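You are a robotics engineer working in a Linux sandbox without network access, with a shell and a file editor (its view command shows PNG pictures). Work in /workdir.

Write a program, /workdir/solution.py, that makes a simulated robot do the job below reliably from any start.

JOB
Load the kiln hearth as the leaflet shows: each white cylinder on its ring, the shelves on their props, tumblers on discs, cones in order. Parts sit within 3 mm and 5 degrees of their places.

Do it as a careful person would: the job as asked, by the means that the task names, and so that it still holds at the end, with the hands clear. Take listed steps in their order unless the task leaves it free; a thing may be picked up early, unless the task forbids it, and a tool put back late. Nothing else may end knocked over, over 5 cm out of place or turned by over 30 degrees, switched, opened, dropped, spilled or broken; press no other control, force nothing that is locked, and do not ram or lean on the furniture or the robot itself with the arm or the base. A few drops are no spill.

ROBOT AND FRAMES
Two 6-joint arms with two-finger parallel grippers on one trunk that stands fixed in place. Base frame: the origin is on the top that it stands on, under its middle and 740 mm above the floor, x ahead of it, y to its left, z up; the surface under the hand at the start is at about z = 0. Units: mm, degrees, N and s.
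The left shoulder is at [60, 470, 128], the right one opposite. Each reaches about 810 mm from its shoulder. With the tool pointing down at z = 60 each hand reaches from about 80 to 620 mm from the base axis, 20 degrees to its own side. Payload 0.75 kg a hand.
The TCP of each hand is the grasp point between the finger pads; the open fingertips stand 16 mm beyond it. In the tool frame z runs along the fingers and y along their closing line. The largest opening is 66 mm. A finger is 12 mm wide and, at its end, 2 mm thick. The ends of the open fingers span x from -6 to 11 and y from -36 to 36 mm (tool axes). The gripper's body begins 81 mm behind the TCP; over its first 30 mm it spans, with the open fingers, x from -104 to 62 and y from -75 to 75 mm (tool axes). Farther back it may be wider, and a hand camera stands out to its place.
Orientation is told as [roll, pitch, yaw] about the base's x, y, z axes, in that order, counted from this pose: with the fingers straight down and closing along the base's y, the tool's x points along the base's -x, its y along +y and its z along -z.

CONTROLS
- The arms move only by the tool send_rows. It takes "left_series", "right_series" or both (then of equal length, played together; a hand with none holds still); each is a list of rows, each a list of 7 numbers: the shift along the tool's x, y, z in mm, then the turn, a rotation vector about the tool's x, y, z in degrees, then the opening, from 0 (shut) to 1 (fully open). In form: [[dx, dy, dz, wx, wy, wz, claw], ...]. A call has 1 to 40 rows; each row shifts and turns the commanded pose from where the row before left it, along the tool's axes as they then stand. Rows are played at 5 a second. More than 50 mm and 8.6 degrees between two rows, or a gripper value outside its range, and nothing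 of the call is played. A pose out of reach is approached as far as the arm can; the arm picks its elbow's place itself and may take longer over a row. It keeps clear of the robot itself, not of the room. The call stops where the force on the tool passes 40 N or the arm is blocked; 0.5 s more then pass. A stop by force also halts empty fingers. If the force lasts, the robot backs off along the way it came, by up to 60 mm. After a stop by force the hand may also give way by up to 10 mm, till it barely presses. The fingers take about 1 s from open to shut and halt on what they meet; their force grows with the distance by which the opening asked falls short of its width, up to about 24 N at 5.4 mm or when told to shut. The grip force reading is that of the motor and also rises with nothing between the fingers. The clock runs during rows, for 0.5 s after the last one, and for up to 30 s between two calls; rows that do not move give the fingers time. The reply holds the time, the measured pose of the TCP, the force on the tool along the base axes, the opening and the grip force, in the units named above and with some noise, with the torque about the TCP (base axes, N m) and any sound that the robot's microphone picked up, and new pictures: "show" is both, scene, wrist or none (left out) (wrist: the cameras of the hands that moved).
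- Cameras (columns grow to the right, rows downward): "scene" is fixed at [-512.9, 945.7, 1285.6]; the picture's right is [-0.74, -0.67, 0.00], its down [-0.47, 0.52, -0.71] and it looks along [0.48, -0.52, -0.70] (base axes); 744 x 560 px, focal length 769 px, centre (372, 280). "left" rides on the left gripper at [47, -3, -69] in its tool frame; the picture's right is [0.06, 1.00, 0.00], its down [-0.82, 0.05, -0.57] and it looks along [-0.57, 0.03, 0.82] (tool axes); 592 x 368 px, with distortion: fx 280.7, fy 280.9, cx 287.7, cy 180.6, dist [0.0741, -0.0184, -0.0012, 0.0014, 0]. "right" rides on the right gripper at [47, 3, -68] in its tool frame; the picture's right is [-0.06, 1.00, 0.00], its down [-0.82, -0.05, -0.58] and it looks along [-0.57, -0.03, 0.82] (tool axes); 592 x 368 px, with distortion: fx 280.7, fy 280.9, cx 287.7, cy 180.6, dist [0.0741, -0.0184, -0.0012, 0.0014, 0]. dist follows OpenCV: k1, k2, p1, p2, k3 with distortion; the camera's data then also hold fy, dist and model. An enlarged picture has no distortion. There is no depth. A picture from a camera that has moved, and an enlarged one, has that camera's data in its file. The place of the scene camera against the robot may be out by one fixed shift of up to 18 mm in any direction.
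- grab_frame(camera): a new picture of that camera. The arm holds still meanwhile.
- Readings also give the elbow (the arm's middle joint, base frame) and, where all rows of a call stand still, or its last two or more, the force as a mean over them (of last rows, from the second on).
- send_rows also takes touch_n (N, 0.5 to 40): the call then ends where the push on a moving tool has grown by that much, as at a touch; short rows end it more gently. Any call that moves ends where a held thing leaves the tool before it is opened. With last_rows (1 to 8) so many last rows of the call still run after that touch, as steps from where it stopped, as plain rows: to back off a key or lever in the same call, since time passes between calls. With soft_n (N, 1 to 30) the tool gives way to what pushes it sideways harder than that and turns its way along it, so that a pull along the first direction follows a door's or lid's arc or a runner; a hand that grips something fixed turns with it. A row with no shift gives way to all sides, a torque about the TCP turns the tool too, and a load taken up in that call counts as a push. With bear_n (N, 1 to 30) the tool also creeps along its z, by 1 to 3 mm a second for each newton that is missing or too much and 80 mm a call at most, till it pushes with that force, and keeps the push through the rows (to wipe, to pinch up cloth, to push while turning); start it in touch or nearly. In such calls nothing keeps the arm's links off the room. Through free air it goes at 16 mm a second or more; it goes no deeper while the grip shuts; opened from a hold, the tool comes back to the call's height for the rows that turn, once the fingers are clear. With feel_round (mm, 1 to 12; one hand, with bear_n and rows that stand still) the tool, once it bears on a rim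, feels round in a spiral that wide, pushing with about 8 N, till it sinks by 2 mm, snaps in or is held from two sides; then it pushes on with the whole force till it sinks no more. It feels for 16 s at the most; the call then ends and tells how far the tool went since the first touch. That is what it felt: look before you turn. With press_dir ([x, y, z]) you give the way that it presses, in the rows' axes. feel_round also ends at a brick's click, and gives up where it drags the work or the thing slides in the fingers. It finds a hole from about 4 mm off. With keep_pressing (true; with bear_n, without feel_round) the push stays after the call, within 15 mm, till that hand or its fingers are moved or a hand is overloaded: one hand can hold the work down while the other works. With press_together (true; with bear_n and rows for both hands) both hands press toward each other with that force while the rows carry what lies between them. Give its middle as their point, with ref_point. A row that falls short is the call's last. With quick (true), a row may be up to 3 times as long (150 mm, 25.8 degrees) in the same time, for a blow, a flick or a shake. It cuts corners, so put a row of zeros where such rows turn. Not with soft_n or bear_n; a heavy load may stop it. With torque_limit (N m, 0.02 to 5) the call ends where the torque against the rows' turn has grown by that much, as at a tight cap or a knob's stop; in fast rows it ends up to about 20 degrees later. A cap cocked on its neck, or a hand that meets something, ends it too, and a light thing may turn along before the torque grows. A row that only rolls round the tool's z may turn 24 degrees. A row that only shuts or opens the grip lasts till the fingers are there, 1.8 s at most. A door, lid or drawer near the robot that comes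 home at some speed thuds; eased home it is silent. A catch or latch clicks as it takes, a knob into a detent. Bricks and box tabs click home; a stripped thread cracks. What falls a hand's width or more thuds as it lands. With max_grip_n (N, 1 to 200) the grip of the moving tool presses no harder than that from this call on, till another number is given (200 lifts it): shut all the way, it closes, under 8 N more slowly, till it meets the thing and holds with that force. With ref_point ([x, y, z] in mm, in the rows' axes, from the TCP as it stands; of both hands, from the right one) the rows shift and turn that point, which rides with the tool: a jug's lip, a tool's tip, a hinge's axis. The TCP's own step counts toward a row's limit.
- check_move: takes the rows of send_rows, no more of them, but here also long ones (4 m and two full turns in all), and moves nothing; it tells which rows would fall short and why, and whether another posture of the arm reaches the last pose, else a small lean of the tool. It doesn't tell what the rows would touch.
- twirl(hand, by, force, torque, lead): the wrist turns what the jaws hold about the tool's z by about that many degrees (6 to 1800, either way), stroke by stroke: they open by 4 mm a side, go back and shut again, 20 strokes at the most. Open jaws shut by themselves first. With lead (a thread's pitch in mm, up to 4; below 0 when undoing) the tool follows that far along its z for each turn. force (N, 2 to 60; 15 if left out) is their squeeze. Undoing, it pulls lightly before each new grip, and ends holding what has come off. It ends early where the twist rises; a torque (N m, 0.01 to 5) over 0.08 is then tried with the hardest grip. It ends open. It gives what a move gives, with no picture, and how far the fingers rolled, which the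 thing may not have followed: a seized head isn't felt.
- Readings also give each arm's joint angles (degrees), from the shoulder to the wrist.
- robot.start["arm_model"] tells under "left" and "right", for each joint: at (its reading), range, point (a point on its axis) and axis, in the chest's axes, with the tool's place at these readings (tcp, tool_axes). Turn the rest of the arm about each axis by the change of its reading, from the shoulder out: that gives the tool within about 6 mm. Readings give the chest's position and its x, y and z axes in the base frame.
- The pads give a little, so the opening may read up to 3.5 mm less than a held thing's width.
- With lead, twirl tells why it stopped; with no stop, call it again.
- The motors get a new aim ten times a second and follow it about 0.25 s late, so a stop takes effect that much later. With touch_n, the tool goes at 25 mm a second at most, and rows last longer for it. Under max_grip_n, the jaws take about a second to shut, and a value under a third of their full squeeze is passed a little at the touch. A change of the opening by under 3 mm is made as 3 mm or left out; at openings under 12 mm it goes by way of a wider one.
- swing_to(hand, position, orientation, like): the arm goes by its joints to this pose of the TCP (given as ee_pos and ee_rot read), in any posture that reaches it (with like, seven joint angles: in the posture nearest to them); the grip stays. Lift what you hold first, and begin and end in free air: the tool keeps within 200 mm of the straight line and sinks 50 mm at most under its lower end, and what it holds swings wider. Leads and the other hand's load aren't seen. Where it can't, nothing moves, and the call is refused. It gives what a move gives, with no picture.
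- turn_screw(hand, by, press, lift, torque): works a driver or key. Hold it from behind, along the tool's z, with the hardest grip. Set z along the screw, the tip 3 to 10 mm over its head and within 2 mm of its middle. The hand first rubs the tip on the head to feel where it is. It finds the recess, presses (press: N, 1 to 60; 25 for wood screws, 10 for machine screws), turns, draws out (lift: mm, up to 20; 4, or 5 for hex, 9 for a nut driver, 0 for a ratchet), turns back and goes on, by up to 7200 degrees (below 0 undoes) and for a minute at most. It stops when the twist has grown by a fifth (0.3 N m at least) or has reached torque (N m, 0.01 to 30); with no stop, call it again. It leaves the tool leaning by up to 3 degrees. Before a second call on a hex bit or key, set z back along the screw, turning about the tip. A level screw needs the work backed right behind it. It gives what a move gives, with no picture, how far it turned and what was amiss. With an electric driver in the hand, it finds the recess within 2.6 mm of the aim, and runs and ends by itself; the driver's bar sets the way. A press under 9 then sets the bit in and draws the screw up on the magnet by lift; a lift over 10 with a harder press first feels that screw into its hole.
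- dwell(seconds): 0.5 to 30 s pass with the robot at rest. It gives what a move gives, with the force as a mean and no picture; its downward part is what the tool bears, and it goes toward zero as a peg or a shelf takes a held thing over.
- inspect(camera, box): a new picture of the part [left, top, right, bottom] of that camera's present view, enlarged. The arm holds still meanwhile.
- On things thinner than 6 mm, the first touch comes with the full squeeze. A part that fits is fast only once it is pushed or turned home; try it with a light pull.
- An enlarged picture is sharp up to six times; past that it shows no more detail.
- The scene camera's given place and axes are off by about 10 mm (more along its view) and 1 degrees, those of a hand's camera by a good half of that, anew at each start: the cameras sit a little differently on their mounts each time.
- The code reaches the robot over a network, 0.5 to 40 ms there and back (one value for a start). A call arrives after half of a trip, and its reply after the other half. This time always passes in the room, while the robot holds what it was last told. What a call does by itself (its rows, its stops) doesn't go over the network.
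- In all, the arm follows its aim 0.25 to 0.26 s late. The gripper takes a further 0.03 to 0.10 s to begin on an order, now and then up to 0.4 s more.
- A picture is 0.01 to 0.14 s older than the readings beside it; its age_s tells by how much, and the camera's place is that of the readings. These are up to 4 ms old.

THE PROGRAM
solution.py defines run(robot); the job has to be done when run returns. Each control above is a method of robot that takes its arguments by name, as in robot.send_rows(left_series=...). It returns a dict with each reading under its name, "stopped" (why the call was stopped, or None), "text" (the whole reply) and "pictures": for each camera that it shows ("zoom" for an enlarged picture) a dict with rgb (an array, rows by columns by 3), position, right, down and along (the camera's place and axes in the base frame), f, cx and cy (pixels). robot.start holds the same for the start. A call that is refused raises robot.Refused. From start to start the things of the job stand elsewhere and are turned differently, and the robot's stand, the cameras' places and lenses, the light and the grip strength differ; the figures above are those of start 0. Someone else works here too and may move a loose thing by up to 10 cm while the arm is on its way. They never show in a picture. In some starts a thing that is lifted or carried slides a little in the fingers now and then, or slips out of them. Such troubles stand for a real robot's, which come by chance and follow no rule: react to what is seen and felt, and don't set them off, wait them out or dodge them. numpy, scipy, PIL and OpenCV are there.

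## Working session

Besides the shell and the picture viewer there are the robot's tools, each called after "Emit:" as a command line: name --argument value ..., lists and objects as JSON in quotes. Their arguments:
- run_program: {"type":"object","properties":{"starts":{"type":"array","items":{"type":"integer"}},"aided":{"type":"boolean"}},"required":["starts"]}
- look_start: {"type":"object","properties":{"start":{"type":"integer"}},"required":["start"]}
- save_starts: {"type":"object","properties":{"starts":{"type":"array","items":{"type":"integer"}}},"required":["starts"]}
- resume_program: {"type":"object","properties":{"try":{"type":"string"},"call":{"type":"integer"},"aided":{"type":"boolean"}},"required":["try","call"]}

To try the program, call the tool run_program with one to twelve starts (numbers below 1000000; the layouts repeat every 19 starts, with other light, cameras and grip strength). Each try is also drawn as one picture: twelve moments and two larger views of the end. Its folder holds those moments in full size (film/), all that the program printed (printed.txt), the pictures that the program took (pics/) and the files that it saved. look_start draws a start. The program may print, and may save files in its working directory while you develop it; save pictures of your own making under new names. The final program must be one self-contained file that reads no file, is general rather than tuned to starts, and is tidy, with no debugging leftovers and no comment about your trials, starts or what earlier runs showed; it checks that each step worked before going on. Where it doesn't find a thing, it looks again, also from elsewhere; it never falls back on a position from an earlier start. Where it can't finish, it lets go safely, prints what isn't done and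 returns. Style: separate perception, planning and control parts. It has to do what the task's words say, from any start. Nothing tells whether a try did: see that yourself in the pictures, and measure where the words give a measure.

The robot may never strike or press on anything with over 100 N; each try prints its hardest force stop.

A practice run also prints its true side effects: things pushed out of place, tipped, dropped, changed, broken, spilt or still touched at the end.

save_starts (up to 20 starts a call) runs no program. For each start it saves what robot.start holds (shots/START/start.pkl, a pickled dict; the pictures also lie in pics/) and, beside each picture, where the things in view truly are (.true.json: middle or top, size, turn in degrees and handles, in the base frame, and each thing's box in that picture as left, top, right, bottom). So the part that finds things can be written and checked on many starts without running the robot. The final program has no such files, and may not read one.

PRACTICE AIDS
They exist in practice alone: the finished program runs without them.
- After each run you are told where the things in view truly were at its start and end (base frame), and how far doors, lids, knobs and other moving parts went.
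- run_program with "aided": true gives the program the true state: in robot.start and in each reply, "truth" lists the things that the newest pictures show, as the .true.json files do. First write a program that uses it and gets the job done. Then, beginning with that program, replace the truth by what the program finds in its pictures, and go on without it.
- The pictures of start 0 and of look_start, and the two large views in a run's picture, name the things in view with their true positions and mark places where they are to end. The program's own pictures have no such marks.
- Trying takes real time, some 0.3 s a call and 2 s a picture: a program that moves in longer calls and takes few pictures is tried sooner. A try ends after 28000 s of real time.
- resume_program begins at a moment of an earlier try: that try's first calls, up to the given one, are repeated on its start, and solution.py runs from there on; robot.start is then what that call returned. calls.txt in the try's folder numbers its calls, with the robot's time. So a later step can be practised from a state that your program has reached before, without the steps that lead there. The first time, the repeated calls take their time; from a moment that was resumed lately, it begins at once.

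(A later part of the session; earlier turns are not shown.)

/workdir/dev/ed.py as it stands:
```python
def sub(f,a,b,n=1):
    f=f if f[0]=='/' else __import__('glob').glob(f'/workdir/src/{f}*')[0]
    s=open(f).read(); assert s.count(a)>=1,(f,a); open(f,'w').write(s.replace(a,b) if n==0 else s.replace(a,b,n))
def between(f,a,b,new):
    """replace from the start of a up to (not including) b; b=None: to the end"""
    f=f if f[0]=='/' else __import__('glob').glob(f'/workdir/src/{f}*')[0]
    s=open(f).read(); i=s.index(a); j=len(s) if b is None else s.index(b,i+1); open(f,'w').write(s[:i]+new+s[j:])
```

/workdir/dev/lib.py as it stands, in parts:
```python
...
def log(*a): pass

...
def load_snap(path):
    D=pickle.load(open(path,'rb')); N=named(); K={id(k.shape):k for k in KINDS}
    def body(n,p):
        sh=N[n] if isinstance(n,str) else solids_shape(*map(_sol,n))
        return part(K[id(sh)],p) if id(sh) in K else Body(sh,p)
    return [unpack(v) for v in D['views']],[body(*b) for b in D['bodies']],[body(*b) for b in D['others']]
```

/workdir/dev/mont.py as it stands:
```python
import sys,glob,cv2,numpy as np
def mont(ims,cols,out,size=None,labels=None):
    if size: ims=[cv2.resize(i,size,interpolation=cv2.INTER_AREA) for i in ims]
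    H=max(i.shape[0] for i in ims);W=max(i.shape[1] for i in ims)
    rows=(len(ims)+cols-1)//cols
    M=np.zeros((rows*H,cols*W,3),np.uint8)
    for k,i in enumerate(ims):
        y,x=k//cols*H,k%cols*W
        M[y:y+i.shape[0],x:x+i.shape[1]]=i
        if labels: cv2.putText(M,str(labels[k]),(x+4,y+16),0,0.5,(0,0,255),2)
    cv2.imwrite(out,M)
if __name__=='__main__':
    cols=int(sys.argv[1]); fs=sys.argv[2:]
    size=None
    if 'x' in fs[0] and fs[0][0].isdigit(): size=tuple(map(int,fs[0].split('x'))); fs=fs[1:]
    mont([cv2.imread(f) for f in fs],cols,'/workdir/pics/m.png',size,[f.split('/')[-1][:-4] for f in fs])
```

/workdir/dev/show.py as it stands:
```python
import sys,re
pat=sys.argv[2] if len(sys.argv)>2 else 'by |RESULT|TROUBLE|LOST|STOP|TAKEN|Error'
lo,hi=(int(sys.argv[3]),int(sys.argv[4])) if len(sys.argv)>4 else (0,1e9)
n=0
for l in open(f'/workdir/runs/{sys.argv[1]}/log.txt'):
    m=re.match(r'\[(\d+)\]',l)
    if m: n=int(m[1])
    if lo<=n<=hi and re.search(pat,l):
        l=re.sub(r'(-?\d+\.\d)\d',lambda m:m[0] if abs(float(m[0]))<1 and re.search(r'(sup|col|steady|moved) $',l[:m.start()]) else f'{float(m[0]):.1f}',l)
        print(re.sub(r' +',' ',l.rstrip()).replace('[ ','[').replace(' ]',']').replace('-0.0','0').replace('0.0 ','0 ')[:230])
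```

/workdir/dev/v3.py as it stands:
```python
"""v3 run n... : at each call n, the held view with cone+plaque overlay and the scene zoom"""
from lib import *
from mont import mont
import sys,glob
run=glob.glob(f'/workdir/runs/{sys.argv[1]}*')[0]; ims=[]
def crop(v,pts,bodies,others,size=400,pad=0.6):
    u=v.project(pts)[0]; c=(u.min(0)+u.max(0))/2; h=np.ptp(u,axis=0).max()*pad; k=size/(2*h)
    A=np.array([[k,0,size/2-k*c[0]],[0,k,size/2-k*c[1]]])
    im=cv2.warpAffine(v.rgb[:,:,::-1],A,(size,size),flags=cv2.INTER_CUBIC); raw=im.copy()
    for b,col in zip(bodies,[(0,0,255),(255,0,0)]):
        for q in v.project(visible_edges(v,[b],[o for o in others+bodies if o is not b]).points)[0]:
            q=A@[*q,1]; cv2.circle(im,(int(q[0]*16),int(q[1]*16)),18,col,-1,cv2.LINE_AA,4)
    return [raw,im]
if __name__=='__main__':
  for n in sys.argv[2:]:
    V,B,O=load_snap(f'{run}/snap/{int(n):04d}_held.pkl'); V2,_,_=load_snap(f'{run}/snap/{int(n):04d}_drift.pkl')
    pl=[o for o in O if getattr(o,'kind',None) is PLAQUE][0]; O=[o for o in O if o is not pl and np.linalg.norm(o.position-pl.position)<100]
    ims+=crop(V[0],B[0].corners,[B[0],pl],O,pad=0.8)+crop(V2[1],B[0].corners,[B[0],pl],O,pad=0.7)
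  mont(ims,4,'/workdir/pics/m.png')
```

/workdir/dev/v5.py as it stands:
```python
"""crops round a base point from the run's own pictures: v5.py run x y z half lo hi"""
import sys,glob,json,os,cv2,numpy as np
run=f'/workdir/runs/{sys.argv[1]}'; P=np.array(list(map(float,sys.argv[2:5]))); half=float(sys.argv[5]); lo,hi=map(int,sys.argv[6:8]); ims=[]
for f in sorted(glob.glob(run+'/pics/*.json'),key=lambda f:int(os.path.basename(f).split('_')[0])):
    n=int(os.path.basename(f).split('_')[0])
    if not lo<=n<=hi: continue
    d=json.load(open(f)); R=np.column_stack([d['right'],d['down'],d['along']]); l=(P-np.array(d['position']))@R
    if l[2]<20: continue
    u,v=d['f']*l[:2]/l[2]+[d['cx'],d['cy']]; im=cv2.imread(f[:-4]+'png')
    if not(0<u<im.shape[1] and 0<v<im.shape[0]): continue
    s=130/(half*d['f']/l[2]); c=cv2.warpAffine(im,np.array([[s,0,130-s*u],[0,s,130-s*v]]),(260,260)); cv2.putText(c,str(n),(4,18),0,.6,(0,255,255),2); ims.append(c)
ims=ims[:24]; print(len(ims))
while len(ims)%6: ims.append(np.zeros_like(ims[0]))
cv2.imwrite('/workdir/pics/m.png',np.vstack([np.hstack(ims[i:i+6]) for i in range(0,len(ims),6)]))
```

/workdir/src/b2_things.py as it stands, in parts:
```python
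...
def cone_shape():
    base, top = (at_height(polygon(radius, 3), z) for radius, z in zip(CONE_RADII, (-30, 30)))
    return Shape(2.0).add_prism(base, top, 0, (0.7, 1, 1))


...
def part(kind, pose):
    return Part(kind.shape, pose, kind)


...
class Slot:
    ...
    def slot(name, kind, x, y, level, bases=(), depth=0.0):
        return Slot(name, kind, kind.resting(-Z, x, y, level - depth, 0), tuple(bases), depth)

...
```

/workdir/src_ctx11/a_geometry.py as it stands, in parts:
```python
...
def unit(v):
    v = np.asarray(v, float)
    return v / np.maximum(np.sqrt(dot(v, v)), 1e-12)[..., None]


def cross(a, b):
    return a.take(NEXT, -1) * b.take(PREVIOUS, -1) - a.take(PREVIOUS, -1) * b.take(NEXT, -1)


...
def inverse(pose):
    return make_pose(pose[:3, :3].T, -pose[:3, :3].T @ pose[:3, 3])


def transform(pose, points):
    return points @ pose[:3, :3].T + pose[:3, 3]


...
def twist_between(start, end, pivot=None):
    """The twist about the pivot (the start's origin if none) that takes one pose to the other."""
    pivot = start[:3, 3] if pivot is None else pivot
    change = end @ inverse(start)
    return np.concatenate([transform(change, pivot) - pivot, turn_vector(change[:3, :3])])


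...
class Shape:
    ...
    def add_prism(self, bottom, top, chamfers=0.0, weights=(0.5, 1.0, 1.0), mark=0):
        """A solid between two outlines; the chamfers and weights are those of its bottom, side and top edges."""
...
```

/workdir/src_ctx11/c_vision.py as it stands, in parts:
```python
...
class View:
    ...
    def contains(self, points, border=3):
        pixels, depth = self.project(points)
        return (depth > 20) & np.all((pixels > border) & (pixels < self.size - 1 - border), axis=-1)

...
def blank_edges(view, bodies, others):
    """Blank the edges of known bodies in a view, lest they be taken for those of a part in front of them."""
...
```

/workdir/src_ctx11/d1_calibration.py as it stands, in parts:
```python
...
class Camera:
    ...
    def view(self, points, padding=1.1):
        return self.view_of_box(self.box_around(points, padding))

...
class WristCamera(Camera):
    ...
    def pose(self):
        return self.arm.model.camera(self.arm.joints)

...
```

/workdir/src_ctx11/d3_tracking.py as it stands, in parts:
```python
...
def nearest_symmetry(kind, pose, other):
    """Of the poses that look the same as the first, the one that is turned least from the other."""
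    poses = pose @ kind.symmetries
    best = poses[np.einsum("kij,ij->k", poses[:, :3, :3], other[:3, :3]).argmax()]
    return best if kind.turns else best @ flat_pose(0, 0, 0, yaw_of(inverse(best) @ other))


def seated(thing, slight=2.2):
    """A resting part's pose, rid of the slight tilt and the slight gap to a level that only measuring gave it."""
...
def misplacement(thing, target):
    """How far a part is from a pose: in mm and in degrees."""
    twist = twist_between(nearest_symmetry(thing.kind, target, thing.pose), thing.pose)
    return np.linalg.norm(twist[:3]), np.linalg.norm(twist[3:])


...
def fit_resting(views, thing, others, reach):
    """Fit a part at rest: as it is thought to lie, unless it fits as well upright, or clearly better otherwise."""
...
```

```bash
cd /workdir; python dev/show.py 034_start100 'cone|plaque|lowered|at goal|held|afar|way|gap|closed|sight' 975 1140 | cut -c1-170
```

```text
[978] plaque [0 0.1 0.1 -0. 0. -0.1] 0.8/234
[978] sight [-0.2 0.6 0.5 0 0 -0.6] sup 0.89 ev 148
[978] RESULT yellow cone 0.5 mm 0.4 deg
[978] pink cone: pink cone at [454.9 -283.3 39.] by right tilt 30 skew 0 cost 3.1 final True to [311.7 68.3 161.0]
[980] sight [0.1 -0.1 0.1 0 0. -0.4] sup 0.88 ev 96
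[982] sight [-0.2 0.3 0.2 0 0 -0.1] sup 0.87 ev 94
[985] sight [0.1 0.1 0.7 0 0 0.1] sup 0.85 ev 76
[989] gap 9.2 of 9.8 [0.1 0.5 1.9 0.1 -0.2 -0.3]
[990] closed [0.2 0.2 0.1 0.3 0 0.4] sup 0.89 ev 29
[992] held steady 0.93/30 moved 0.96/31 [0.2 0 -0.4 0.2 0 0.1]
[994] held steady 0.44/14 moved 0.92/34 [0.6 0.3 0.1 -1.6 -0.6 4.1] TAKEN
[997] plaque [0 -0.1 0 0. 0. -0.3] 0.8/74
[997] held steady 0.89/33 moved 0.95/34 [0 -0.3 -0.4 2.7 -0.1 -3.]
[997] afar [0.2 0.2 -0.4 -0.2 0.3 0] 0.6/39
[1001] plaque [0.1 -0.1 0 0. 0. 0.1] 0.8/65
[1001] held steady 0.42/15 moved 0.93/32 [0.4 -0.4 -1.5 1.7 0.3 -2.9] TAKEN
[1001] afar [0.1 0.4 -1.4 0 -0.1 0.3] 0.8/53
[1005] plaque [0 0.1 0 0. 0. 0.1] 0.8/65
[1005] held steady 0.85/30 moved 0.94/33 [0.3 -0.1 -0.9 0.4 -0.1 0.2]
[1005] afar [-0.1 0 -0.3 -0.2 0.2 0.3] 0.8/57
[1011] lowered [0.2 0.1 11.7] [0.4 1.5 1.6 0.4 -0.2 -0.1] [8.7 14.7 7.3]
[1014] plaque [0.1 -0. 0 -0. 0. -0.1] 0.9/76
[1014] held steady 0.71/22 moved 0.91/32 [0.7 0.3 -0.2 -1.9 1.6 2.7] TAKEN
[1014] afar [-0.3 -0.3 -0.5 -0.9 0.3 -0.2] 0.4/20
[1014] at goal [-0.1 1.2 1.9 1.2 -0.3 -3.4]
[1019] plaque [0 0 0 0. -0. 0.0] 0.8/198
[1019] sight [-1.0 2.9 3.9 -0.5 -0.7 0.2] sup 0.83 ev 144
[1019] RESULT pink cone 3.1 mm 0.2 deg
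[1019] pink cone: pink cone at [310.9 71.2 161.] by left tilt 0 skew 0 cost 2.2 final True to [311.9 68.3 161.0]
[1022] sight [1.9 -0.4 0 0 0 -5.0] sup 0.54 ev 44
[1024] sight [0.1 2.1 0 0 0 -4.3] sup 0.74 ev 45
[1027] sight [0.6 3.2 0.1 -0. 0 -3.4] sup 0.72 ev 44
[1030] gap 9.7 of 9.8 [-0.4 0.3 -0.1 0 0.2 0.2]
[1031] closed [0.2 0.2 0.1 -0.3 0 -1.1] sup 0.64 ev 29
[1033] held steady 0.54/33 moved 0.85/59 [5.6 -0.3 -0.6 0.1 0.9 1.5] TAKEN
[1035] held steady 0.87/60 moved 0.87/60 [0.2 0 -0.4 0 -0.2 0.1]
[1038] plaque [0.1 -0.1 0 -0. -0. -7.3] 0.9/165
[1038] held steady 0.87/60 moved 0.88/61 [0.1 0 -0.3 0 -0.1 0.2]
[1038] afar [0. 0. 0. 0. 0. 0.] 0.0/0
[1042] plaque [0 0.1 -0. -0. -0. -0.1] 0.8/113
[1042] held steady 0.86/60 moved 0.88/62 [0.3 -0.1 -0.5 -0.1 -0.1 0.3]
[1042] afar [0. 0. 0. 0. 0. 0.] 0.0/0
[1046] plaque [0 0.1 0 -0. -0. -0.1] 0.8/108
[1046] held steady 0.84/58 moved 0.87/61 [0.3 -0.1 -0.6 -0.1 -0.1 0.5]
[1046] afar [0. 0. 0. 0. 0. 0.] 0.0/0
[1052] lowered [-0.1 0.1 11.9] [0.4 0 -0.1 -0.1 -0.1 -0.1] [-0.8 2.1 -0.8]
[1055] plaque [0 0.1 0 -0. 0. -0.1] 0.8/121
[1055] held steady 0.70/38 moved 0.84/49 [0.1 -0.1 -1.0 -0.5 -1.6 1.0] TAKEN
[1055] afar [0. 0. 0. 0. 0. 0.] 0.0/0
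[1055] at goal [0.3 0.5 0.9 1.6 -0. -1.1]
[1060] plaque [0 -0. 0 0. -0. 0] 0.8/187
[1060] sight [0.6 0.6 0.3 -0. 0 -6.5] sup 0.81 ev 49
[1060] RESULT pink cone 3.9 mm 6.5 deg
[1060] pink cone: pink cone at [312.7 69. 161.] by left tilt 0 skew 0 cost 1.8 final True to [312.1 68.4 161.]
[1062] sight [-0.1 0.3 0 0. -0.1 -1.6] sup 0.53 ev 38
[1064] sight [-0.3 -0.3 0 0. 0 1.9] sup 0.61 ev 40
[1068] sight [-0.5 -0.2 0.5 -0. 0 4.7] sup 0.79 ev 53
[1071] gap 9.4 of 9.8 [-0.6 0.5 -0.2 0.1 0.1 0]
[1072] closed [-0.1 -0.2 -0.1 0.3 0 0.4] sup 0.81 ev 36
[1074] held steady 0.73/43 moved 0.89/51 [-0.3 -0. 0.1 0.1 -0.6 -0.6]
[1077] plaque [0 0.1 0 -0. 0. 0] 0.9/156
[1077] held steady 0.74/43 moved 0.89/51 [-0.2 0 -0.1 0.1 -0.7 -0.7]
[1077] afar [0. 0. 0. 0. 0. 0.] 0.0/0
[1081] plaque [0 0 0 -0. -0. 0] 0.8/121
[1081] held steady 0.72/42 moved 0.81/48 [0.3 0.1 -1.1 -0.1 -1.0 -0.7]
[1081] afar [0. 0. 0. 0. 0. 0.] 0.0/0
[1085] plaque [0 0 0 -0. -0. 0] 0.8/113
[1085] held steady 0.77/45 moved 0.86/50 [0.1 0 -0.5 -0.1 -0.8 -0.4]
[1085] afar [0. 0. 0. 0. 0. 0.] 0.0/0
[1092] lowered [-0.3 -0.6 12.2] [-0.8 0.6 0.4 0 0.1 0.1] [0.1 -1. 2.7]
[1095] plaque [-0.1 0 0 0. -0. 0.3] 0.9/115
[1095] held steady 0.76/33 moved 0.83/36 [-0.2 0. -0.1 -0.4 -0.7 0.1]
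[1095] afar [0. 0. 0. 0. 0. 0.] 0.0/0
[1095] at goal [-0.2 0.7 0.1 0 0.1 -0.2]
[1100] plaque [0 0 0 0 0. 0] 0.8/192
[1100] sight [0.2 1.1 0.2 -0. 0 -8.1] sup 0.80 ev 45
[1100] RESULT pink cone 4.9 mm 8.1 deg
[1100] pink cone: pink cone at [312.2 69.7 161.] by left tilt 0 skew 0 cost 1.9 final True to [312.1 68.5 161.0]
[1102] sight [-0.5 -0.9 0.3 0 0 8.4] sup 0.70 ev 60
[1104] sight [-0.3 0.9 0.4 0. -0.1 -4.2] sup 0.85 ev 54
[1107] sight [-0.5 -0.5 0.5 0 -0.1 -2.8] sup 0.86 ev 53
[1110] gap 9.7 of 9.8 [-0.1 0.3 -0.4 0.1 0 0]
[1111] closed [0.1 -0.1 0 0. 0 -0.2] sup 0.61 ev 28
[1113] held steady 0.60/35 moved 0.81/51 [-0.5 0.2 -0.2 0.1 -1.2 -2.8] TAKEN
[1116] plaque [0. 0.1 0 -0. 0. -0.1] 0.9/166
[1116] held steady 0.81/51 moved 0.81/50 [0 0 0.1 0. 0 -0.1]
[1116] afar [0. 0. 0. 0. 0. 0.] 0.0/0
[1120] plaque [0 0.2 0 0. -0. -0.1] 0.8/114
[1120] held steady 0.78/49 moved 0.79/48 [-0.2 0 0.3 0 0.2 0.3]
[1120] afar [0. 0. 0. 0. 0. 0.] 0.0/0
[1124] plaque [0 0.1 0 0. -0. 0] 0.8/109
[1124] held steady 0.77/49 moved 0.77/49 [0.6 0.1 -0.8 -0.1 -0.3 -0.6]
[1124] afar [0. 0. 0. 0. 0. 0.] 0.0/0
[1129] lowered [0.2 -0.5 11.5] [-0.1 -0.4 1.1 -0.3 -0.1 0] [-2.9 3.6 -1.6]
[1132] plaque [0 0. 0 -0. 0. -0.1] 0.8/116
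[1132] held steady 0.49/24 moved 0.84/40 [-0.2 0 0.3 -0.9 -0.7 0.7] TAKEN
[1132] afar [0. 0. 0. 0. 0. 0.] 0.0/0
[1132] at goal [-0.1 0.1 1.0 0.5 0.6 -0.7]
[1137] plaque [0 0 0 -0. 0. 0] 0.8/195
[1137] sight [0 0.2 0.1 0 0.1 0.3] sup 0.61 ev 49
[1137] RESULT pink cone 0.2 mm 0.3 deg
[1137] purple cone: purple cone at [157.2 -362.9 4.0] by right tilt 29 skew 0 cost 9.4 final False to [178.4 -341.7 4.0]
[1140] sight [0.6 -0.1 -0.1 0.2 0.6 -0.2] sup 0.85 ev 92
```

```bash
cd /workdir/dev; cat v4.py; ls ../runs/034_start100/snap | awk '$0>="1005" && $0<"1065"' | tr '\n' ' '; python v5.py 034_start100 312 68 160 55 0 0 >/dev/null 2>&1; python - <<'EOF'
from v3 import *
run='/workdir/runs/034_start100'; ims=[]
for n,tag in ((1014,'held'),(1019,'sight'),(1022,'sight'),(1027,'sight'),(1060,'sight')):
    V,B,O=load_snap(f'{run}/snap/{n:04d}_{tag}.pkl')
    pl=[o for o in O if getattr(o,'kind',None) is PLAQUE][0]; O=[o for o in O if o is not pl and np.linalg.norm(o.position-pl.position)<100]
    for v in V: ims+=crop(v,B[0].corners,[B[0],pl],O,pad=0.9,size=380)
mont(ims,4,'/workdir/pics/m.png')
EOF
```

```text
from v3 import *
ims=[]
for n in sys.argv[2:]:
    f=glob.glob(f'{run}/snap/{int(n.split("_")[0]):04d}_{n.split("_")[1] if "_" in n else ""}*.pkl')[0]
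    V,B,O=load_snap(f); print(n,B[0].position,angle_between(B[0].pose[:3,2],Z),yaw_of(B[0].pose))
    for v in V: ims+=crop(v,B[0].corners,[B[0]],O,pad=0.8)
mont(ims,4,'/workdir/pics/m.png')
1005_drift.pkl 1005_drift0.jpg 1005_drift1.jpg 1005_held.pkl 1005_held0.jpg 1014_drift.pkl 1014_drift0.jpg 1014_drift1.jpg 1014_held.pkl 1014_held0.jpg 1019_drift.pkl 1019_drift0.jpg 1019_drift1.jpg 1019_sight.pkl 1019_sight0.jpg 1019_sight1.jpg 1022_sight.pkl 1022_sight0.jpg 1024_sight.pkl 1024_sight0.jpg 1027_sight.pkl 1027_sight0.jpg 1031_closed.pkl 1031_closed0.jpg 1033_held.pkl 1033_held0.jpg 1035_held.pkl 1035_held0.jpg 1038_drift.pkl 1038_drift0.jpg 1038_drift1.jpg 1038_held.pkl 1038_held0.jpg 1042_drift.pkl 1042_drift0.jpg 1042_drift1.jpg 1042_held.pkl 1042_held0.jpg 1046_drift.pkl 1046_drift0.jpg 1046_drift1.jpg 1046_held.pkl 1046_held0.jpg 1055_drift.pkl 1055_drift0.jpg 1055_drift1.jpg 1055_held.pkl 1055_held0.jpg 1060_drift.pkl 1060_drift0.jpg 1060_drift1.jpg 1060_sight.pkl 1060_sight0.jpg 1060_sight1.jpg 1062_sight.pkl 1062_sight0.jpg 1064_sight.pkl 1064_sight0.jpg Traceback (most recent call last):
  File "<stdin>", line 1, in <module>
  File "/workdir/dev/v3.py", line 5, in <module>
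    run=glob.glob(f'/workdir/runs/{sys.argv[1]}*')[0]; ims=[]
                                   ~~~~~~~~^^^
IndexError: list index out of range
```

```bash
cd /workdir/dev; cat > v7.py <<'EOF'
"""v7 run n_tag... : all views of those snaps, raw and with the part (red) and the plaque (blue)"""
from v3 import *
ims=[]
for n in sys.argv[2:]:
    n,tag=n.split('_'); V,B,O=load_snap(f'{run}/snap/{int(n):04d}_{tag}.pkl')
    pl=[o for o in O if getattr(o,'kind',None) is PLAQUE][0]; O=[o for o in O if o is not pl and np.linalg.norm(o.position-pl.position)<100]
    for v in V: ims+=crop(v,B[0].corners,[B[0],pl],O,pad=0.9,size=380)
mont(ims,4,'/workdir/pics/m.png')
EOF
python v7.py 034_start100 1014_held 1019_sight 1022_sight 1027_sight 1060_sight
```

```text
(no output)
```

View /workdir/pics/m.png

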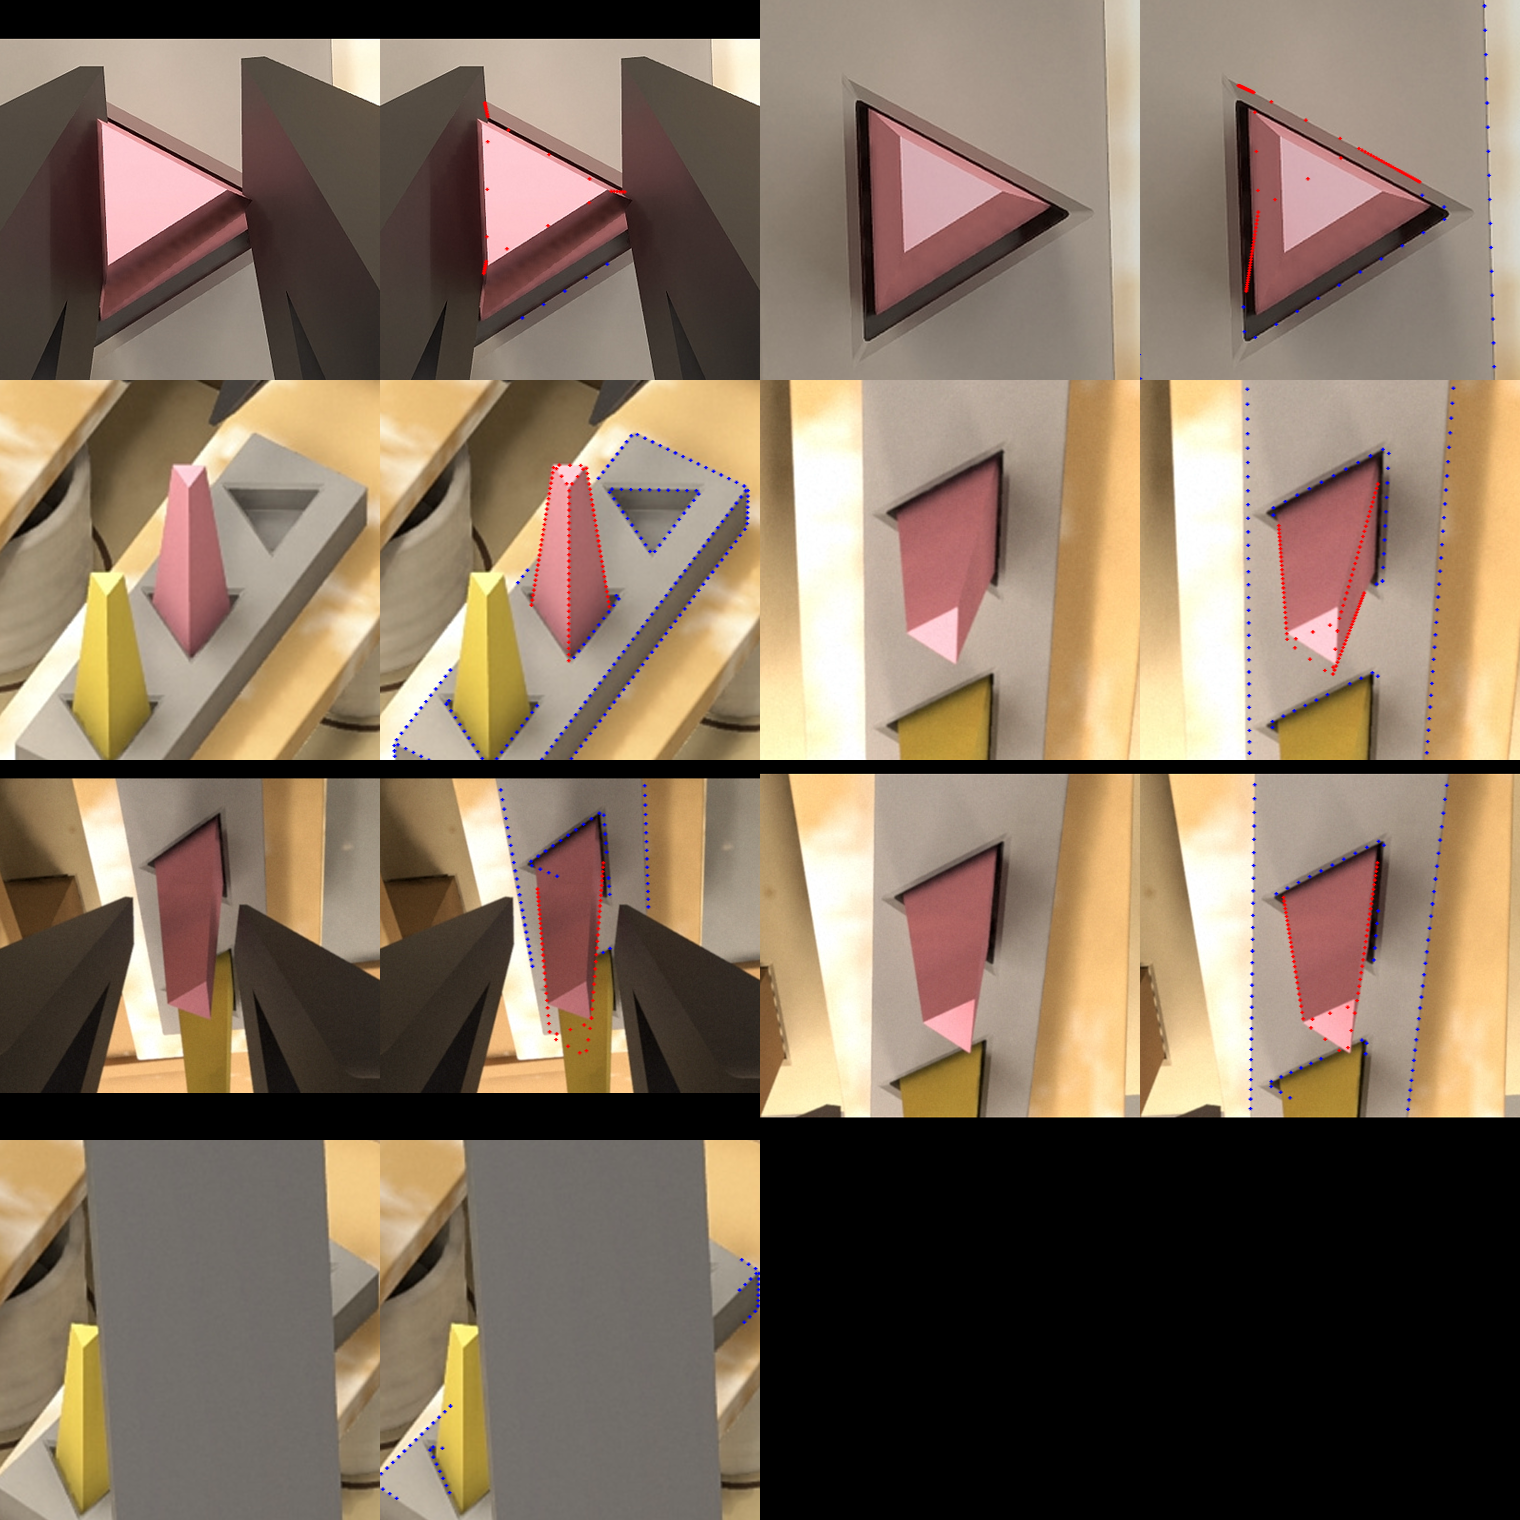

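```bash
cd /workdir; sed -n 118,290p src/c_vision.py; grep -n "class Shape" -A95 src/a_geometry.py
```

```text
@dataclass
class Edges:
    """Edge samples in the base frame."""
    points: np.ndarray
    tangents: np.ndarray
    bright: np.ndarray
    splits: np.ndarray
    weights: np.ndarray


def visible_edges(view, bodies, others=(), shift=np.eye(4)):
    """The edge samples of the bodies, moved by the shift, that the view shows."""
    moved = [Body(body.shape, shift @ body.pose) for body in bodies]
    found = []
    for body in moved:
        eye = transform(inverse(body.pose), view.eye)
        points, *directions, weights = body.shape.edges_seen_from(eye)
        keep = (weights > 0) & view.contains(transform(body.pose, points))
        if len(body.shape.solids) > 1 and keep.any():
            lifted = points[keep] + 0.5 * unit(eye - points[keep])
            keep[keep] = ~np.any([solid.blocks(lifted, eye, -0.8) for solid in body.shape.solids], axis=0)
        if keep.any():
            keep[keep] = view.sees(transform(body.pose, points[keep]), [*others, *(b for b in moved if b is not body)])
        found.append([transform(body.pose, points[keep]), *(d[keep] @ body.pose[:3, :3].T for d in directions),
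                      weights[keep]])
    return Edges(*(np.concatenate(column) for column in zip(*found)))


def blank_edges(view, bodies, others):
    """Blank the edges of known bodies in a view, lest they be taken for those of a part in front of them."""
    for body in bodies:
        edges = visible_edges(view, [body], [other for other in [*bodies, *others] if other is not body])
        if len(edges.points):
            ends = edges.points[:, None] + edges.tangents[:, None] * [[-0.55], [0.55]] * body.shape.spacing
            pixels, depth = view.project(ends)
            width = int(max(4.0, (0.8 + edges.splits.any()) * view.focal / depth.mean()))
            cv2.polylines(view.blanked, list(np.round(8 * pixels).astype(np.int32)), False, 1, width, shift=3)


def match_edges(view, edges, shift, reach):
    """For each sample: the pixels to the likeliest edge within the reach (mm), how sure that is, and its weight."""
    points, rotation = transform(shift, edges.points), shift[:3, :3]
    pixels, normals, gain = view.edge_normals(points, edges.tangents @ rotation.T)
    spread = np.clip(0.5 * reach * np.linalg.norm(gain, axis=1), 1.0, 30.0)[:, None]
    span = int(2 * spread.max()) + 2
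    offsets = np.arange(-span, span + 1.0)
    rows = pixels[:, None] + offsets[:, None] * normals[:, None]
    splits = dot(gain, edges.splits @ rotation.T)[:, None]
    if splits.any():
        pair = sum(view.edge_strength(rows + side * (splits * normals)[:, None], normals) for side in (1, -1))
        strength = pair / (1 + np.exp(-0.5 * splits ** 2))
    else:
        strength = view.edge_strength(rows, normals)
    brighter = np.sign(dot(gain, edges.bright @ rotation.T))[:, None]
    before, middle, after = strength[:, :-2], strength[:, 1:-1], strength[:, 2:]
    peaks = (middle > before) & (middle >= after) & (np.abs(offsets[1:-1]) < 2 * spread + 1)
    grey = sample(view.grey, rows).astype(float)
    free = sample(view.blanked, rows) == 0
    peaks &= (brighter * (grey[:, 2:] - grey[:, :-2]) >= 0) & free[:, 1:-1]
    rating = peaks * middle ** 0.7 * np.exp(-0.5 * (offsets[1:-1] / spread) ** 2)
    best = np.arange(len(points)), rating.argmax(1)
    curve = np.minimum(before[best] - 2 * middle[best] + after[best], -1e-9)
    distance = offsets[1:-1][best[1]] + np.clip(0.5 * (before[best] - after[best]) / curve, -0.5, 0.5)
    sure = peaks[best] * middle[best] ** 2 / (middle[best] ** 2 + FAINT_EDGE ** 2)
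    return points, gain, distance, sure, spread[:, 0], edges.weights * free[:, span]


@dataclass
class Fit:
    """The motion that brings models onto the pictures, and how well the pictures bear it out."""
    shift: np.ndarray
    pivot: np.ndarray
    information: np.ndarray
    evidence: float   # the weight of the edge samples that were found in the pictures
    expected: float   # the weight of those that should show

    @property
    def support(self):
        return self.evidence / max(self.expected, 1e-6)

    @property
    def merit(self):
        """The evidence for the models, less that against them."""
        return self.evidence - 0.35 * self.expected


def register(views, bodies, pivot, spread, reach, others=(), start=np.eye(4), play=0.2):
    """Find the rigid motion of the bodies that best lays their edges on those in the views.

    The spread says how far the motion may be expected to go: six standard deviations or their covariance.
    The play says by how many mm the views and the models may disagree.
    """
    spread = np.asarray(spread, float)
    prior = np.diag(spread ** -2.0) if spread.ndim == 1 else np.linalg.inv(spread)
    twist = twist_between(np.eye(4), start, pivot)
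    reaches = [reach * 0.6 ** i for i in range(12) if reach * 0.6 ** i > 3 * play] + [3 * play, 2.5 * play]
    for stage, reach in enumerate(reaches):
        shift = motion(twist, pivot)
        if stage in (0, len(reaches) // 2):
            seen = [(view, visible_edges(view, bodies, others, shift)) for view in views]
            seen, seen_at = [(view, edges) for view, edges in seen if len(edges.points)], inverse(shift)
        if not seen:
            return Fit(start, pivot, np.zeros((6, 6)), 0.0, 0.0)
        matches = [match_edges(view, edges, shift @ seen_at, reach) for view, edges in seen]
        points, gain, distance, sure, width, weights = (np.concatenate(column) for column in zip(*matches))
        jacobian = np.hstack([gain, np.radians(cross(points - pivot - twist[:3], gain))])
        noise = np.maximum(EDGE_ERROR, play * np.linalg.norm(gain, axis=1))
        step = np.zeros(6)
        for narrowing in (1.5, 0.8, 0.6, 0.5):
            miss = (distance - jacobian @ step) / np.maximum(narrowing * width, 0.7)
            trust = weights * sure / (1 + miss ** 2) ** 2 / noise ** 2
            information = jacobian.T @ (jacobian * trust[:, None])
            step = np.linalg.solve(information + prior, jacobian.T @ (trust * distance) - prior @ twist)
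        twist = np.concatenate([twist[:3] + step[:3], turn_vector(turn(step[3:]) @ turn(twist[3:]))])
    agree = weights * sure * np.exp(-0.5 * ((distance - jacobian @ step) / (1.2 * noise)) ** 2)
    return Fit(motion(twist, pivot), pivot, information, agree.sum(), weights.sum())


DIRECTIONS = 12


def edge_chart(view, cell):
    """Per edge direction and cell of pixels: how far the picture speaks for (+) or against (-) an edge there."""
    if "powers" not in view.charts:
        angles = np.arange(DIRECTIONS) * np.pi / DIRECTIONS
        mixes = np.column_stack([8 * np.cos(angles) ** 2 - 7, 8 * np.sin(2 * angles), 8 * np.sin(angles) ** 2 - 7])
        view.charts["powers"] = [cv2.transform(view.tensor, mix[None]) for mix in mixes]
    if cell not in view.charts:
        layers = []
        for power in view.charts["powers"]:
            power = cv2.dilate(power, np.ones((cell, cell), np.uint8), anchor=(0, 0))[::cell, ::cell]
            power = np.maximum(power, 0) * TENSOR_UNIT
            layer = power / (power + FAINT_EDGE ** 2)
            layer = np.maximum(layer, 0.6 * cv2.dilate(layer, np.ones((3, 3), np.uint8)))
            layers.append(layer - 0.6 * cv2.blur(layer, (11, 11)) - 0.2)
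        chart = np.array(layers)
        chart *= 100 * cv2.resize(view.clear, chart.shape[:0:-1], interpolation=cv2.INTER_AREA)
        view.charts[cell] = np.pad(np.round(chart).astype(np.int8), ((0, 0), (1, 1), (1, 1)))
    return view.charts[cell]


def rate_poses(view, shape, poses, offsets, step):
    """The evidence in one view for the shape at each pose (rows) moved by each offset (columns)."""
    rotations, positions = poses[:, :3, :3], poses[:, :3, 3]
    depth = view.project(positions.mean(0))[1]
    if depth < 40:
        return np.zeros((len(poses), len(offsets)))
    cell = int(np.clip(round(step * view.focal / depth), 2, 24))
    chart = edge_chart(view, cell)
    eyes = np.einsum("kji,kj->ki", rotations, view.eye - positions)
    points, tangents, _, _, weights = shape.edges_seen_from(eyes)
    strongest = np.argsort(-weights, axis=1, kind="stable")[:, :int((weights > 0).sum(1).max())]
    weights = np.take_along_axis(weights, strongest, 1).astype(np.float32)
    points = np.take_along_axis(points, strongest[..., None], 1) @ rotations.transpose(0, 2, 1) + positions[:, None]
    normals = view.edge_normals(points, tangents[strongest] @ rotations.transpose(0, 2, 1))[1]
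    layer = np.round(np.arctan2(normals[..., 1], normals[..., 0]) / np.pi * DIRECTIONS).astype(np.int32) % DIRECTIONS
    local = ((points - view.eye) @ view.pose[:3, :3]).astype(np.float32)
    moves = (offsets @ view.pose[:3, :3]).astype(np.float32)
    origin = ((view.centre + 0.5) / cell + 1).astype(np.float32)
    _, height, width = chart.shape
    ratings = np.empty((len(poses), len(offsets)))
    batch = max(1, 100000 // (len(offsets) * local.shape[1]))
    for first in range(0, len(poses), batch):
        rows = slice(first, first + batch)
        x, y, z = (local[rows, None, :, i] + moves[:, i, None] for i in range(3))
        scale = np.float32(view.focal / cell) / np.maximum(z, 10)
        column = np.clip(x * scale + origin[0], 0, width - 1).astype(np.int32)
        row = np.clip(y * scale + origin[1], 0, height - 1).astype(np.int32)
        found = chart.ravel()[(layer[rows, None] * height + row) * width + column]
        ratings[rows] = (found.astype(np.float32) @ weights[rows, :, None])[..., 0] / 100
    return ratings
171:class Shape:
172-    """A thing's model: convex solids, and samples of the edges that a camera can see on it.
173-
174-    A sample has a core point, a tangent, the normals of the two faces that meet there, the width by which the
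175-    edge is chamfered or rounded, a weight, a mark and, where it is known, the direction towards its brighter side.
176-    """
177-
178-    LEFT, RIGHT, INSIDE, ROUND = 1, -1, 2, 3
179-
180-    def __init__(self, spacing=2.5):
181-        self.spacing = spacing
182-        self.solids = []
183-        self.samples = np.zeros((0, 18))
184-
185-    def add_edge(self, core, tangent, face_a, face_b, radius=0.0, weight=1.0, bright=(0, 0, 0), mark=0):
186-        columns = [np.broadcast_to(v, core.shape) for v in (core, tangent, face_a, face_b, bright)]
187-        columns += [np.full((len(core), 1), float(v)) for v in (radius, weight, mark)]
188-        self.samples = np.vstack([self.samples, np.hstack(columns)])
189-        return self
190-
191-    def add_prism(self, bottom, top, chamfers=0.0, weights=(0.5, 1.0, 1.0), mark=0):
192-        """A solid between two outlines; the chamfers and weights are those of its bottom, side and top edges."""
193-        self.solids.append(Solid(np.vstack([bottom, top])))
194-        axis = unit(cross(top[1] - top[0], top[2] - top[1]))
195-        walls = unit(cross(np.roll(bottom, -1, 0) - bottom, top - bottom))
196-        for i, wall in enumerate(walls):
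197-            j = (i + 1) % len(walls)
198-            edges = ((bottom[i], bottom[j], -axis), (bottom[j], top[j], walls[j]), (top[i], top[j], axis))
199-            for (start, end, face), radius, weight in zip(edges, np.broadcast_to(chamfers, 3), weights):
200-                if weight:
201-                    inward = (wall + face) / (1 + wall @ face)
202-                    core = along(start, end, self.spacing) - radius * inward
203-                    self.add_edge(core, unit(end - start), wall, face, radius, weight, mark=mark)
204-        return self
205-
206-    def add_box(self, outline, low, high, *edges):
207-        return self.add_prism(at_height(outline, low), at_height(outline, high), *edges)
208-
209-    def circle(self, radius, x, y, z):
210-        outward = at_height(polygon(1, int(2 * np.pi * radius / self.spacing)), 0)
211-        return outward * radius + [x, y, z], cross(Z, outward), outward
212-
213-    def add_ring(self, radius, width, x, y, z):
214-        """A dark ring drawn on a level face."""
215-        for side in (1, -1):
216-            core, tangent, outward = self.circle(radius + side * width / 2, x, y, z)
217-            self.add_edge(core, tangent, Z, Z, bright=side * outward)
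218-        return self
219-
220-    def add_recess(self, outline, z, weight):
221-        """The mouth of a recess in a level face."""
222-        corners = at_height(outline, z)
223-        for start, end in zip(corners, np.roll(corners, -1, 0)):
224-            tangent = unit(end - start)
225-            self.add_edge(along(start, end, self.spacing), tangent, Z, Z, 0, weight, cross(tangent, Z))
226-        return self
227-
228-    @cached_property
229-    def corners(self):
230-        return np.vstack([solid.corners for solid in self.solids])
231-
232-    @cached_property
233-    def bounds(self):
234-        """The centre and radius of a ball that holds the shape."""
235-        centre = (self.corners.min(0) + self.corners.max(0)) / 2
236-        return centre, np.linalg.norm(self.corners - centre, axis=1).max()
237-
238-    def thinned(self, count):
239-        """The same shape with at most so many edge samples."""
240-        thin = copy.copy(self)
241-        thin.samples = self.samples[np.unique(np.linspace(0, len(self.samples) - 1, count).astype(int))]
242-        return thin
243-
244-    def edges_seen_from(self, eye):
245-        """The samples as seen from one or many eyes in the shape's frame; those that face away have no weight.
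246-
247-        A chamfer that shows has two edges, which lie by its split on either side of its point.
248-        """
249-        core, tangent, face_a, face_b, bright = (self.samples[:, i:i + 3] for i in range(0, 15, 3))
250-        radius, weight, is_round = self.samples[:, 15:16], self.samples[:, 16], self.samples[:, 17] == self.ROUND
251-        sight, middle = unit(eye[..., None, :] - core), unit(face_a + face_b)
252-        a, b = dot(face_a, sight), dot(face_b, sight)
253-        crease = (a > 0) & (b > 0)
254-        split = radius * (face_a - face_b) / 2 * ((dot(middle, sight) > 0) & ~is_round)[..., None]
255-        bulge = np.where((a > b)[..., None], radius * face_a - split, radius * face_b + split)
256-        if is_round.any():
257-            across = unit(cross(np.broadcast_to(tangent, sight.shape), sight))
258-            outward = across * np.sign(dot(across, middle))[..., None]
259-            bulge = np.where(is_round[:, None], radius * unit(crease[..., None] * middle + 0.5 * outward), bulge)
260-        sharpness = np.where(is_round, np.minimum(0.5 / (radius[:, 0] + 1e-6), 1), 1.0)
261-        showing = np.where(crease, sharpness, np.clip(np.maximum(a, b) / 0.06, 0, 1))
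262-        return core + bulge, tangent, bright, split, weight * showing
263-
264-
265-class Cylinder(Shape):
266-    """An upright cylinder about the origin with chamfers; or, if its wall and floor are given, a rounded cup."""
```

```bash
cd /workdir/dev; ls ../runs | cut -c1-3 | uniq -c | tr '\n' ' '; du -sh ../runs; df -h /workdir | tail -1; cat > w4.py <<'EOF'
"""cones just released: error of fit_resting against the socket"""
from lib import *
import lib,os,re
def cases():
    for run in sorted(glob.glob('/workdir/runs/0[23]*')):
        if not os.path.exists(run+'/log.txt'): continue
        for m in re.finditer(r'\[(\d+)\] RESULT (\w+ cone) ([\d.]+) mm ([\d.]+)',open(run+'/log.txt').read()):
            f=f'{run}/snap/{int(m[1]):04d}_sight.pkl'
            if os.path.exists(f): yield os.path.basename(run),int(m[1]),m[2],float(m[3]),f
if __name__=='__main__':
  res=[]
  for run,n,name,was,f in cases():
    V,B,O=load_snap(f); slot=[s for s in PLAN if s.name==name][0]
    pl=[o for o in O if getattr(o,'kind',None) is PLAQUE][0]
    target=nearest_symmetry(slot.kind,pl.pose@inverse(slot.bases[0].pose)@slot.pose,B[0].pose)
    load=[o for o in O if np.linalg.norm(o.position-pl.position)<130 and (isinstance(o,Part) or o.shape is HEARTH)]
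    for v in V: blank_edges(v,load,[o for o in O if o not in load])
    t=part(slot.kind,target); fit=fit_resting(V,t,O,5.0); found=part(slot.kind,seated(part(slot.kind,fit.shift@t.pose)))
    e=misplacement(found,target); res.append((*e,fit.support,fit.expected))
    if max(e/TOLERANCE)>0.55: print(run,n,name,was,'now',np.round(e,1),twist_between(target,fit.shift@t.pose).round(1),f'{fit.support:.2f}/{fit.expected:.0f}')
  res=np.array(res); print(len(res),'mean',res.mean(0),'p90',np.percentile(res,90,axis=0),'min',res.min(0))
EOF
timeout 550 python w4.py
```

```text
      1 002       1 003       1 004       1 005       3 006       1 007       1 008       1 009       1 010       1 011       1 012       6 013      12 014       2 015       1 016       1 017       1 018       1 019       1 020       1 021       1 022       4 023       1 024       1 025       1 026       4 027       4 028       5 029       5 030       5 031       5 032       5 033       5 034 14G	../runs
/dev/vda        252G   18G   64G  22% /
023_start35 3416 yellow cone 6.0 now [5.  1.2] [ 0.6 -0.1 -3.2 -0.   0.  -1.2] 0.76/110
023_start35 3651 pink cone 6.0 now [0.5 4.3] [ 0.5  0.  -0.3 -0.1 -0.   4.3] 0.77/145
023_start35 3787 purple cone 1.2 now [1.2 4.9] [ 0.8  0.9  0.6  0.  -0.  -4.9] 0.62/100
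028_start57 1003 pink cone 2.6 now [2.6 0.3] [-0.5  2.6  2.  -0.1 -0.  -0.3] 0.59/146
028_start57 1085 purple cone 2.2 now [2.2 0.3] [ 1.6  1.6 -0.6 -0.1  0.  -0.3] 0.58/149
028_start58 1329 purple cone 5.1 now [0.8 3.2] [ 0.7  0.1  1.8  0.  -0.   3.2] 0.84/130
029_start63 805 yellow cone 1.1 now [7.9 3.4] [-0.6 -0.2  7.8  1.4  1.9 -2.4] 0.75/80
030_start65 1018 pink cone 1.6 now [1.8 1.1] [-1.4  1.1  1.8 -0.   0.  -1.1] 0.84/97
031_start75 1033 pink cone 1.9 now [1.9 0.2] [-0.8 -1.7  0.3 -0.   0.   0.2] 0.83/79
033_start86 1187 pink cone 2.4 now [0.7 5.3] [ 0.6  0.4  0.1  0.   0.  -5.3] 0.95/51
033_start86 1226 pink cone 2.5 now [2.5 0.3] [-0.  -2.5 -1.1 -0.   0.1  0.3] 0.81/144
034_start100 1019 pink cone 3.1 now [3.1 0.2] [-1.1  3.   3.   0.   0.   0.2] 0.82/153
034_start100 1060 pink cone 3.9 now [0.8 6.7] [ 0.6  0.6  0.2 -0.  -0.  -6.7] 0.82/57
034_start100 1100 pink cone 4.9 now [1.2 8.9] [ 0.3  1.2  0.2 -0.   0.  -8.9] 0.78/52
034_start113 930 pink cone 2.1 now [1.  3.4] [ 0.2  1.   0.2  0.  -0.  -3.4] 0.82/56
034_start113 1385 purple cone 2.3 now [2.3 0.1] [ 1.5  1.8  0.   0.1 -0.   0.1] 0.82/74
122 mean [  0.91   0.93   0.81 113.44] p90 [  1.6    1.89   0.91 150.84] min [0.09 0.01 0.58 7.  ]
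```

```bash
cd /workdir/dev; python - <<'EOF'
from ed import *
sub('c_','''        keep = (weights > 0) & view.contains(transform(body.pose, points))
''','''        weights = weights * np.minimum(1.6 * np.linalg.norm(cross(directions[0], unit(eye - points)), axis=1), 1)
        keep = (weights > 0) & view.contains(transform(body.pose, points))
''')
sub('c_','that the view shows."""\n    moved','that the view shows; those seen end on count less."""\n    moved')
EOF
echo A; timeout 280 python w4.py
python - <<'EOF'
from ed import *
sub('b2','add_prism(base, top, 0, (0.7, 1, 1))','add_prism(base, top, 0, (0.7, 1, 2.5))')
EOF
echo AB; timeout 280 python w4.py
```

```text
A
023_start35 3380 yellow cone 6.2 now [5.2 0.9] [ 0.9  0.9 -5.1 -1.6 -0.9  0.9] 0.83/75
023_start35 3416 yellow cone 6.0 now [5.  1.1] [ 0.6 -0.2 -5.2 -0.   0.  -1.1] 0.83/78
023_start35 3651 pink cone 6.0 now [0.4 5.1] [ 0.4 -0.  -0.9 -0.  -0.   5.1] 0.72/81
023_start35 3787 purple cone 1.2 now [5.3 1.5] [ 1.2  1.1 -4.6 -1.3 -0.8 -1.5] 0.73/82
028_start57 1003 pink cone 2.6 now [2.5 0.4] [-0.5  2.5  1.9 -0.   0.  -0.4] 0.72/97
028_start57 1085 purple cone 2.2 now [2.4 0.2] [ 1.3  2.   0.3 -0.   0.   0.2] 0.71/101
028_start58 1329 purple cone 5.1 now [0.8 3.1] [ 0.8 -0.   1.   0.  -0.   3.1] 0.80/92
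031_start75 1033 pink cone 1.9 now [1.9 0.2] [-0.8 -1.7  0.3 -0.   0.   0.2] 0.83/79
033_start86 1226 pink cone 2.5 now [2.6 0.3] [ 0.  -2.6 -0.5  0.   0.   0.3] 0.79/108
034_start100 1060 pink cone 3.9 now [0.8 6.7] [ 0.6  0.5  0.2  0.   0.  -6.7] 0.80/34
034_start100 1100 pink cone 4.9 now [1.  7.1] [ 0.2  1.   0.2  0.   0.  -7.1] 0.77/35
034_start113 1385 purple cone 2.3 now [2.3 0.2] [ 1.5  1.7  0.   0.  -0.  -0.1] 0.65/15
122 mean [ 0.87  0.77  0.81 74.95] p90 [  1.38   1.61   0.9  102.61] min [0.1  0.03 0.57 7.  ]
AB
023_start35 3380 yellow cone 6.2 now [5.3 0.6] [ 0.4  1.8 -4.9  0.  -0.   0.6] 0.82/95
023_start35 3416 yellow cone 6.0 now [5.  1.2] [ 0.6 -0.1 -4.2 -0.   0.  -1.2] 0.68/102
023_start35 3651 pink cone 6.0 now [5.  4.7] [ 0.2  0.  -4.  -0.   0.   4.7] 0.81/106
023_start35 3787 purple cone 1.2 now [5.4 1.5] [ 0.8  1.8 -4.4 -0.  -0.  -1.5] 0.67/106
028_start57 1085 purple cone 2.2 now [2.4 0.2] [ 1.3  2.   0.1 -0.  -0.   0.2] 0.64/128
028_start58 1329 purple cone 5.1 now [0.8 2.8] [ 0.7 -0.1  0.7  0.  -0.1  2.8] 0.79/118
031_start75 1033 pink cone 1.9 now [1.9 0.2] [-0.8 -1.7  0.3 -0.   0.   0.2] 0.82/100
033_start86 1226 pink cone 2.5 now [2.6 0.3] [-0.  -2.6 -0.8  0.   0.   0.3] 0.73/128
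034_start100 1060 pink cone 3.9 now [0.7 5.4] [ 0.6  0.4  0.2  0.   0.  -5.4] 0.80/45
034_start100 1100 pink cone 4.9 now [0.8 4.4] [ 0.1  0.8  0.2  0.   0.  -4.4] 0.77/50
122 mean [ 0.9   0.78  0.8  95.6 ] p90 [  1.38   1.67   0.88 125.7 ] min [ 0.03  0.03  0.56 14.5 ]
```

```bash
cd /workdir/dev; cat > w5.py <<'EOF'
from v3 import *
ims=[]
for a in sys.argv[2:]:
    run,n,name=a.split(':'); V,B,O=load_snap(f'/workdir/runs/{run}/snap/{int(n):04d}_sight.pkl'); slot=[s for s in PLAN if s.name==name+' cone'][0]
    pl=[o for o in O if getattr(o,'kind',None) is PLAQUE][0]
    target=nearest_symmetry(slot.kind,pl.pose@inverse(slot.bases[0].pose)@slot.pose,B[0].pose)
    load=[o for o in O if np.linalg.norm(o.position-pl.position)<130 and (isinstance(o,Part) or o.shape is HEARTH)]
    for v in V: blank_edges(v,load,[o for o in O if o not in load])
    t=part(slot.kind,target); fit=fit_resting(V,t,O,5.0); found=part(slot.kind,fit.shift@t.pose)
    O=[o for o in O if o is not pl and np.linalg.norm(o.position-pl.position)<100]
    for v in V: ims+=crop(v,found.corners,[found,pl],O,pad=0.8,size=380)
mont(ims,4,'/workdir/pics/m.png')
EOF
python w5.py 034 028_start57:1085:purple 031_start75:1033:pink 033_start86:1226:pink 034_start100:1100:pink
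```

```text
(no output)
```

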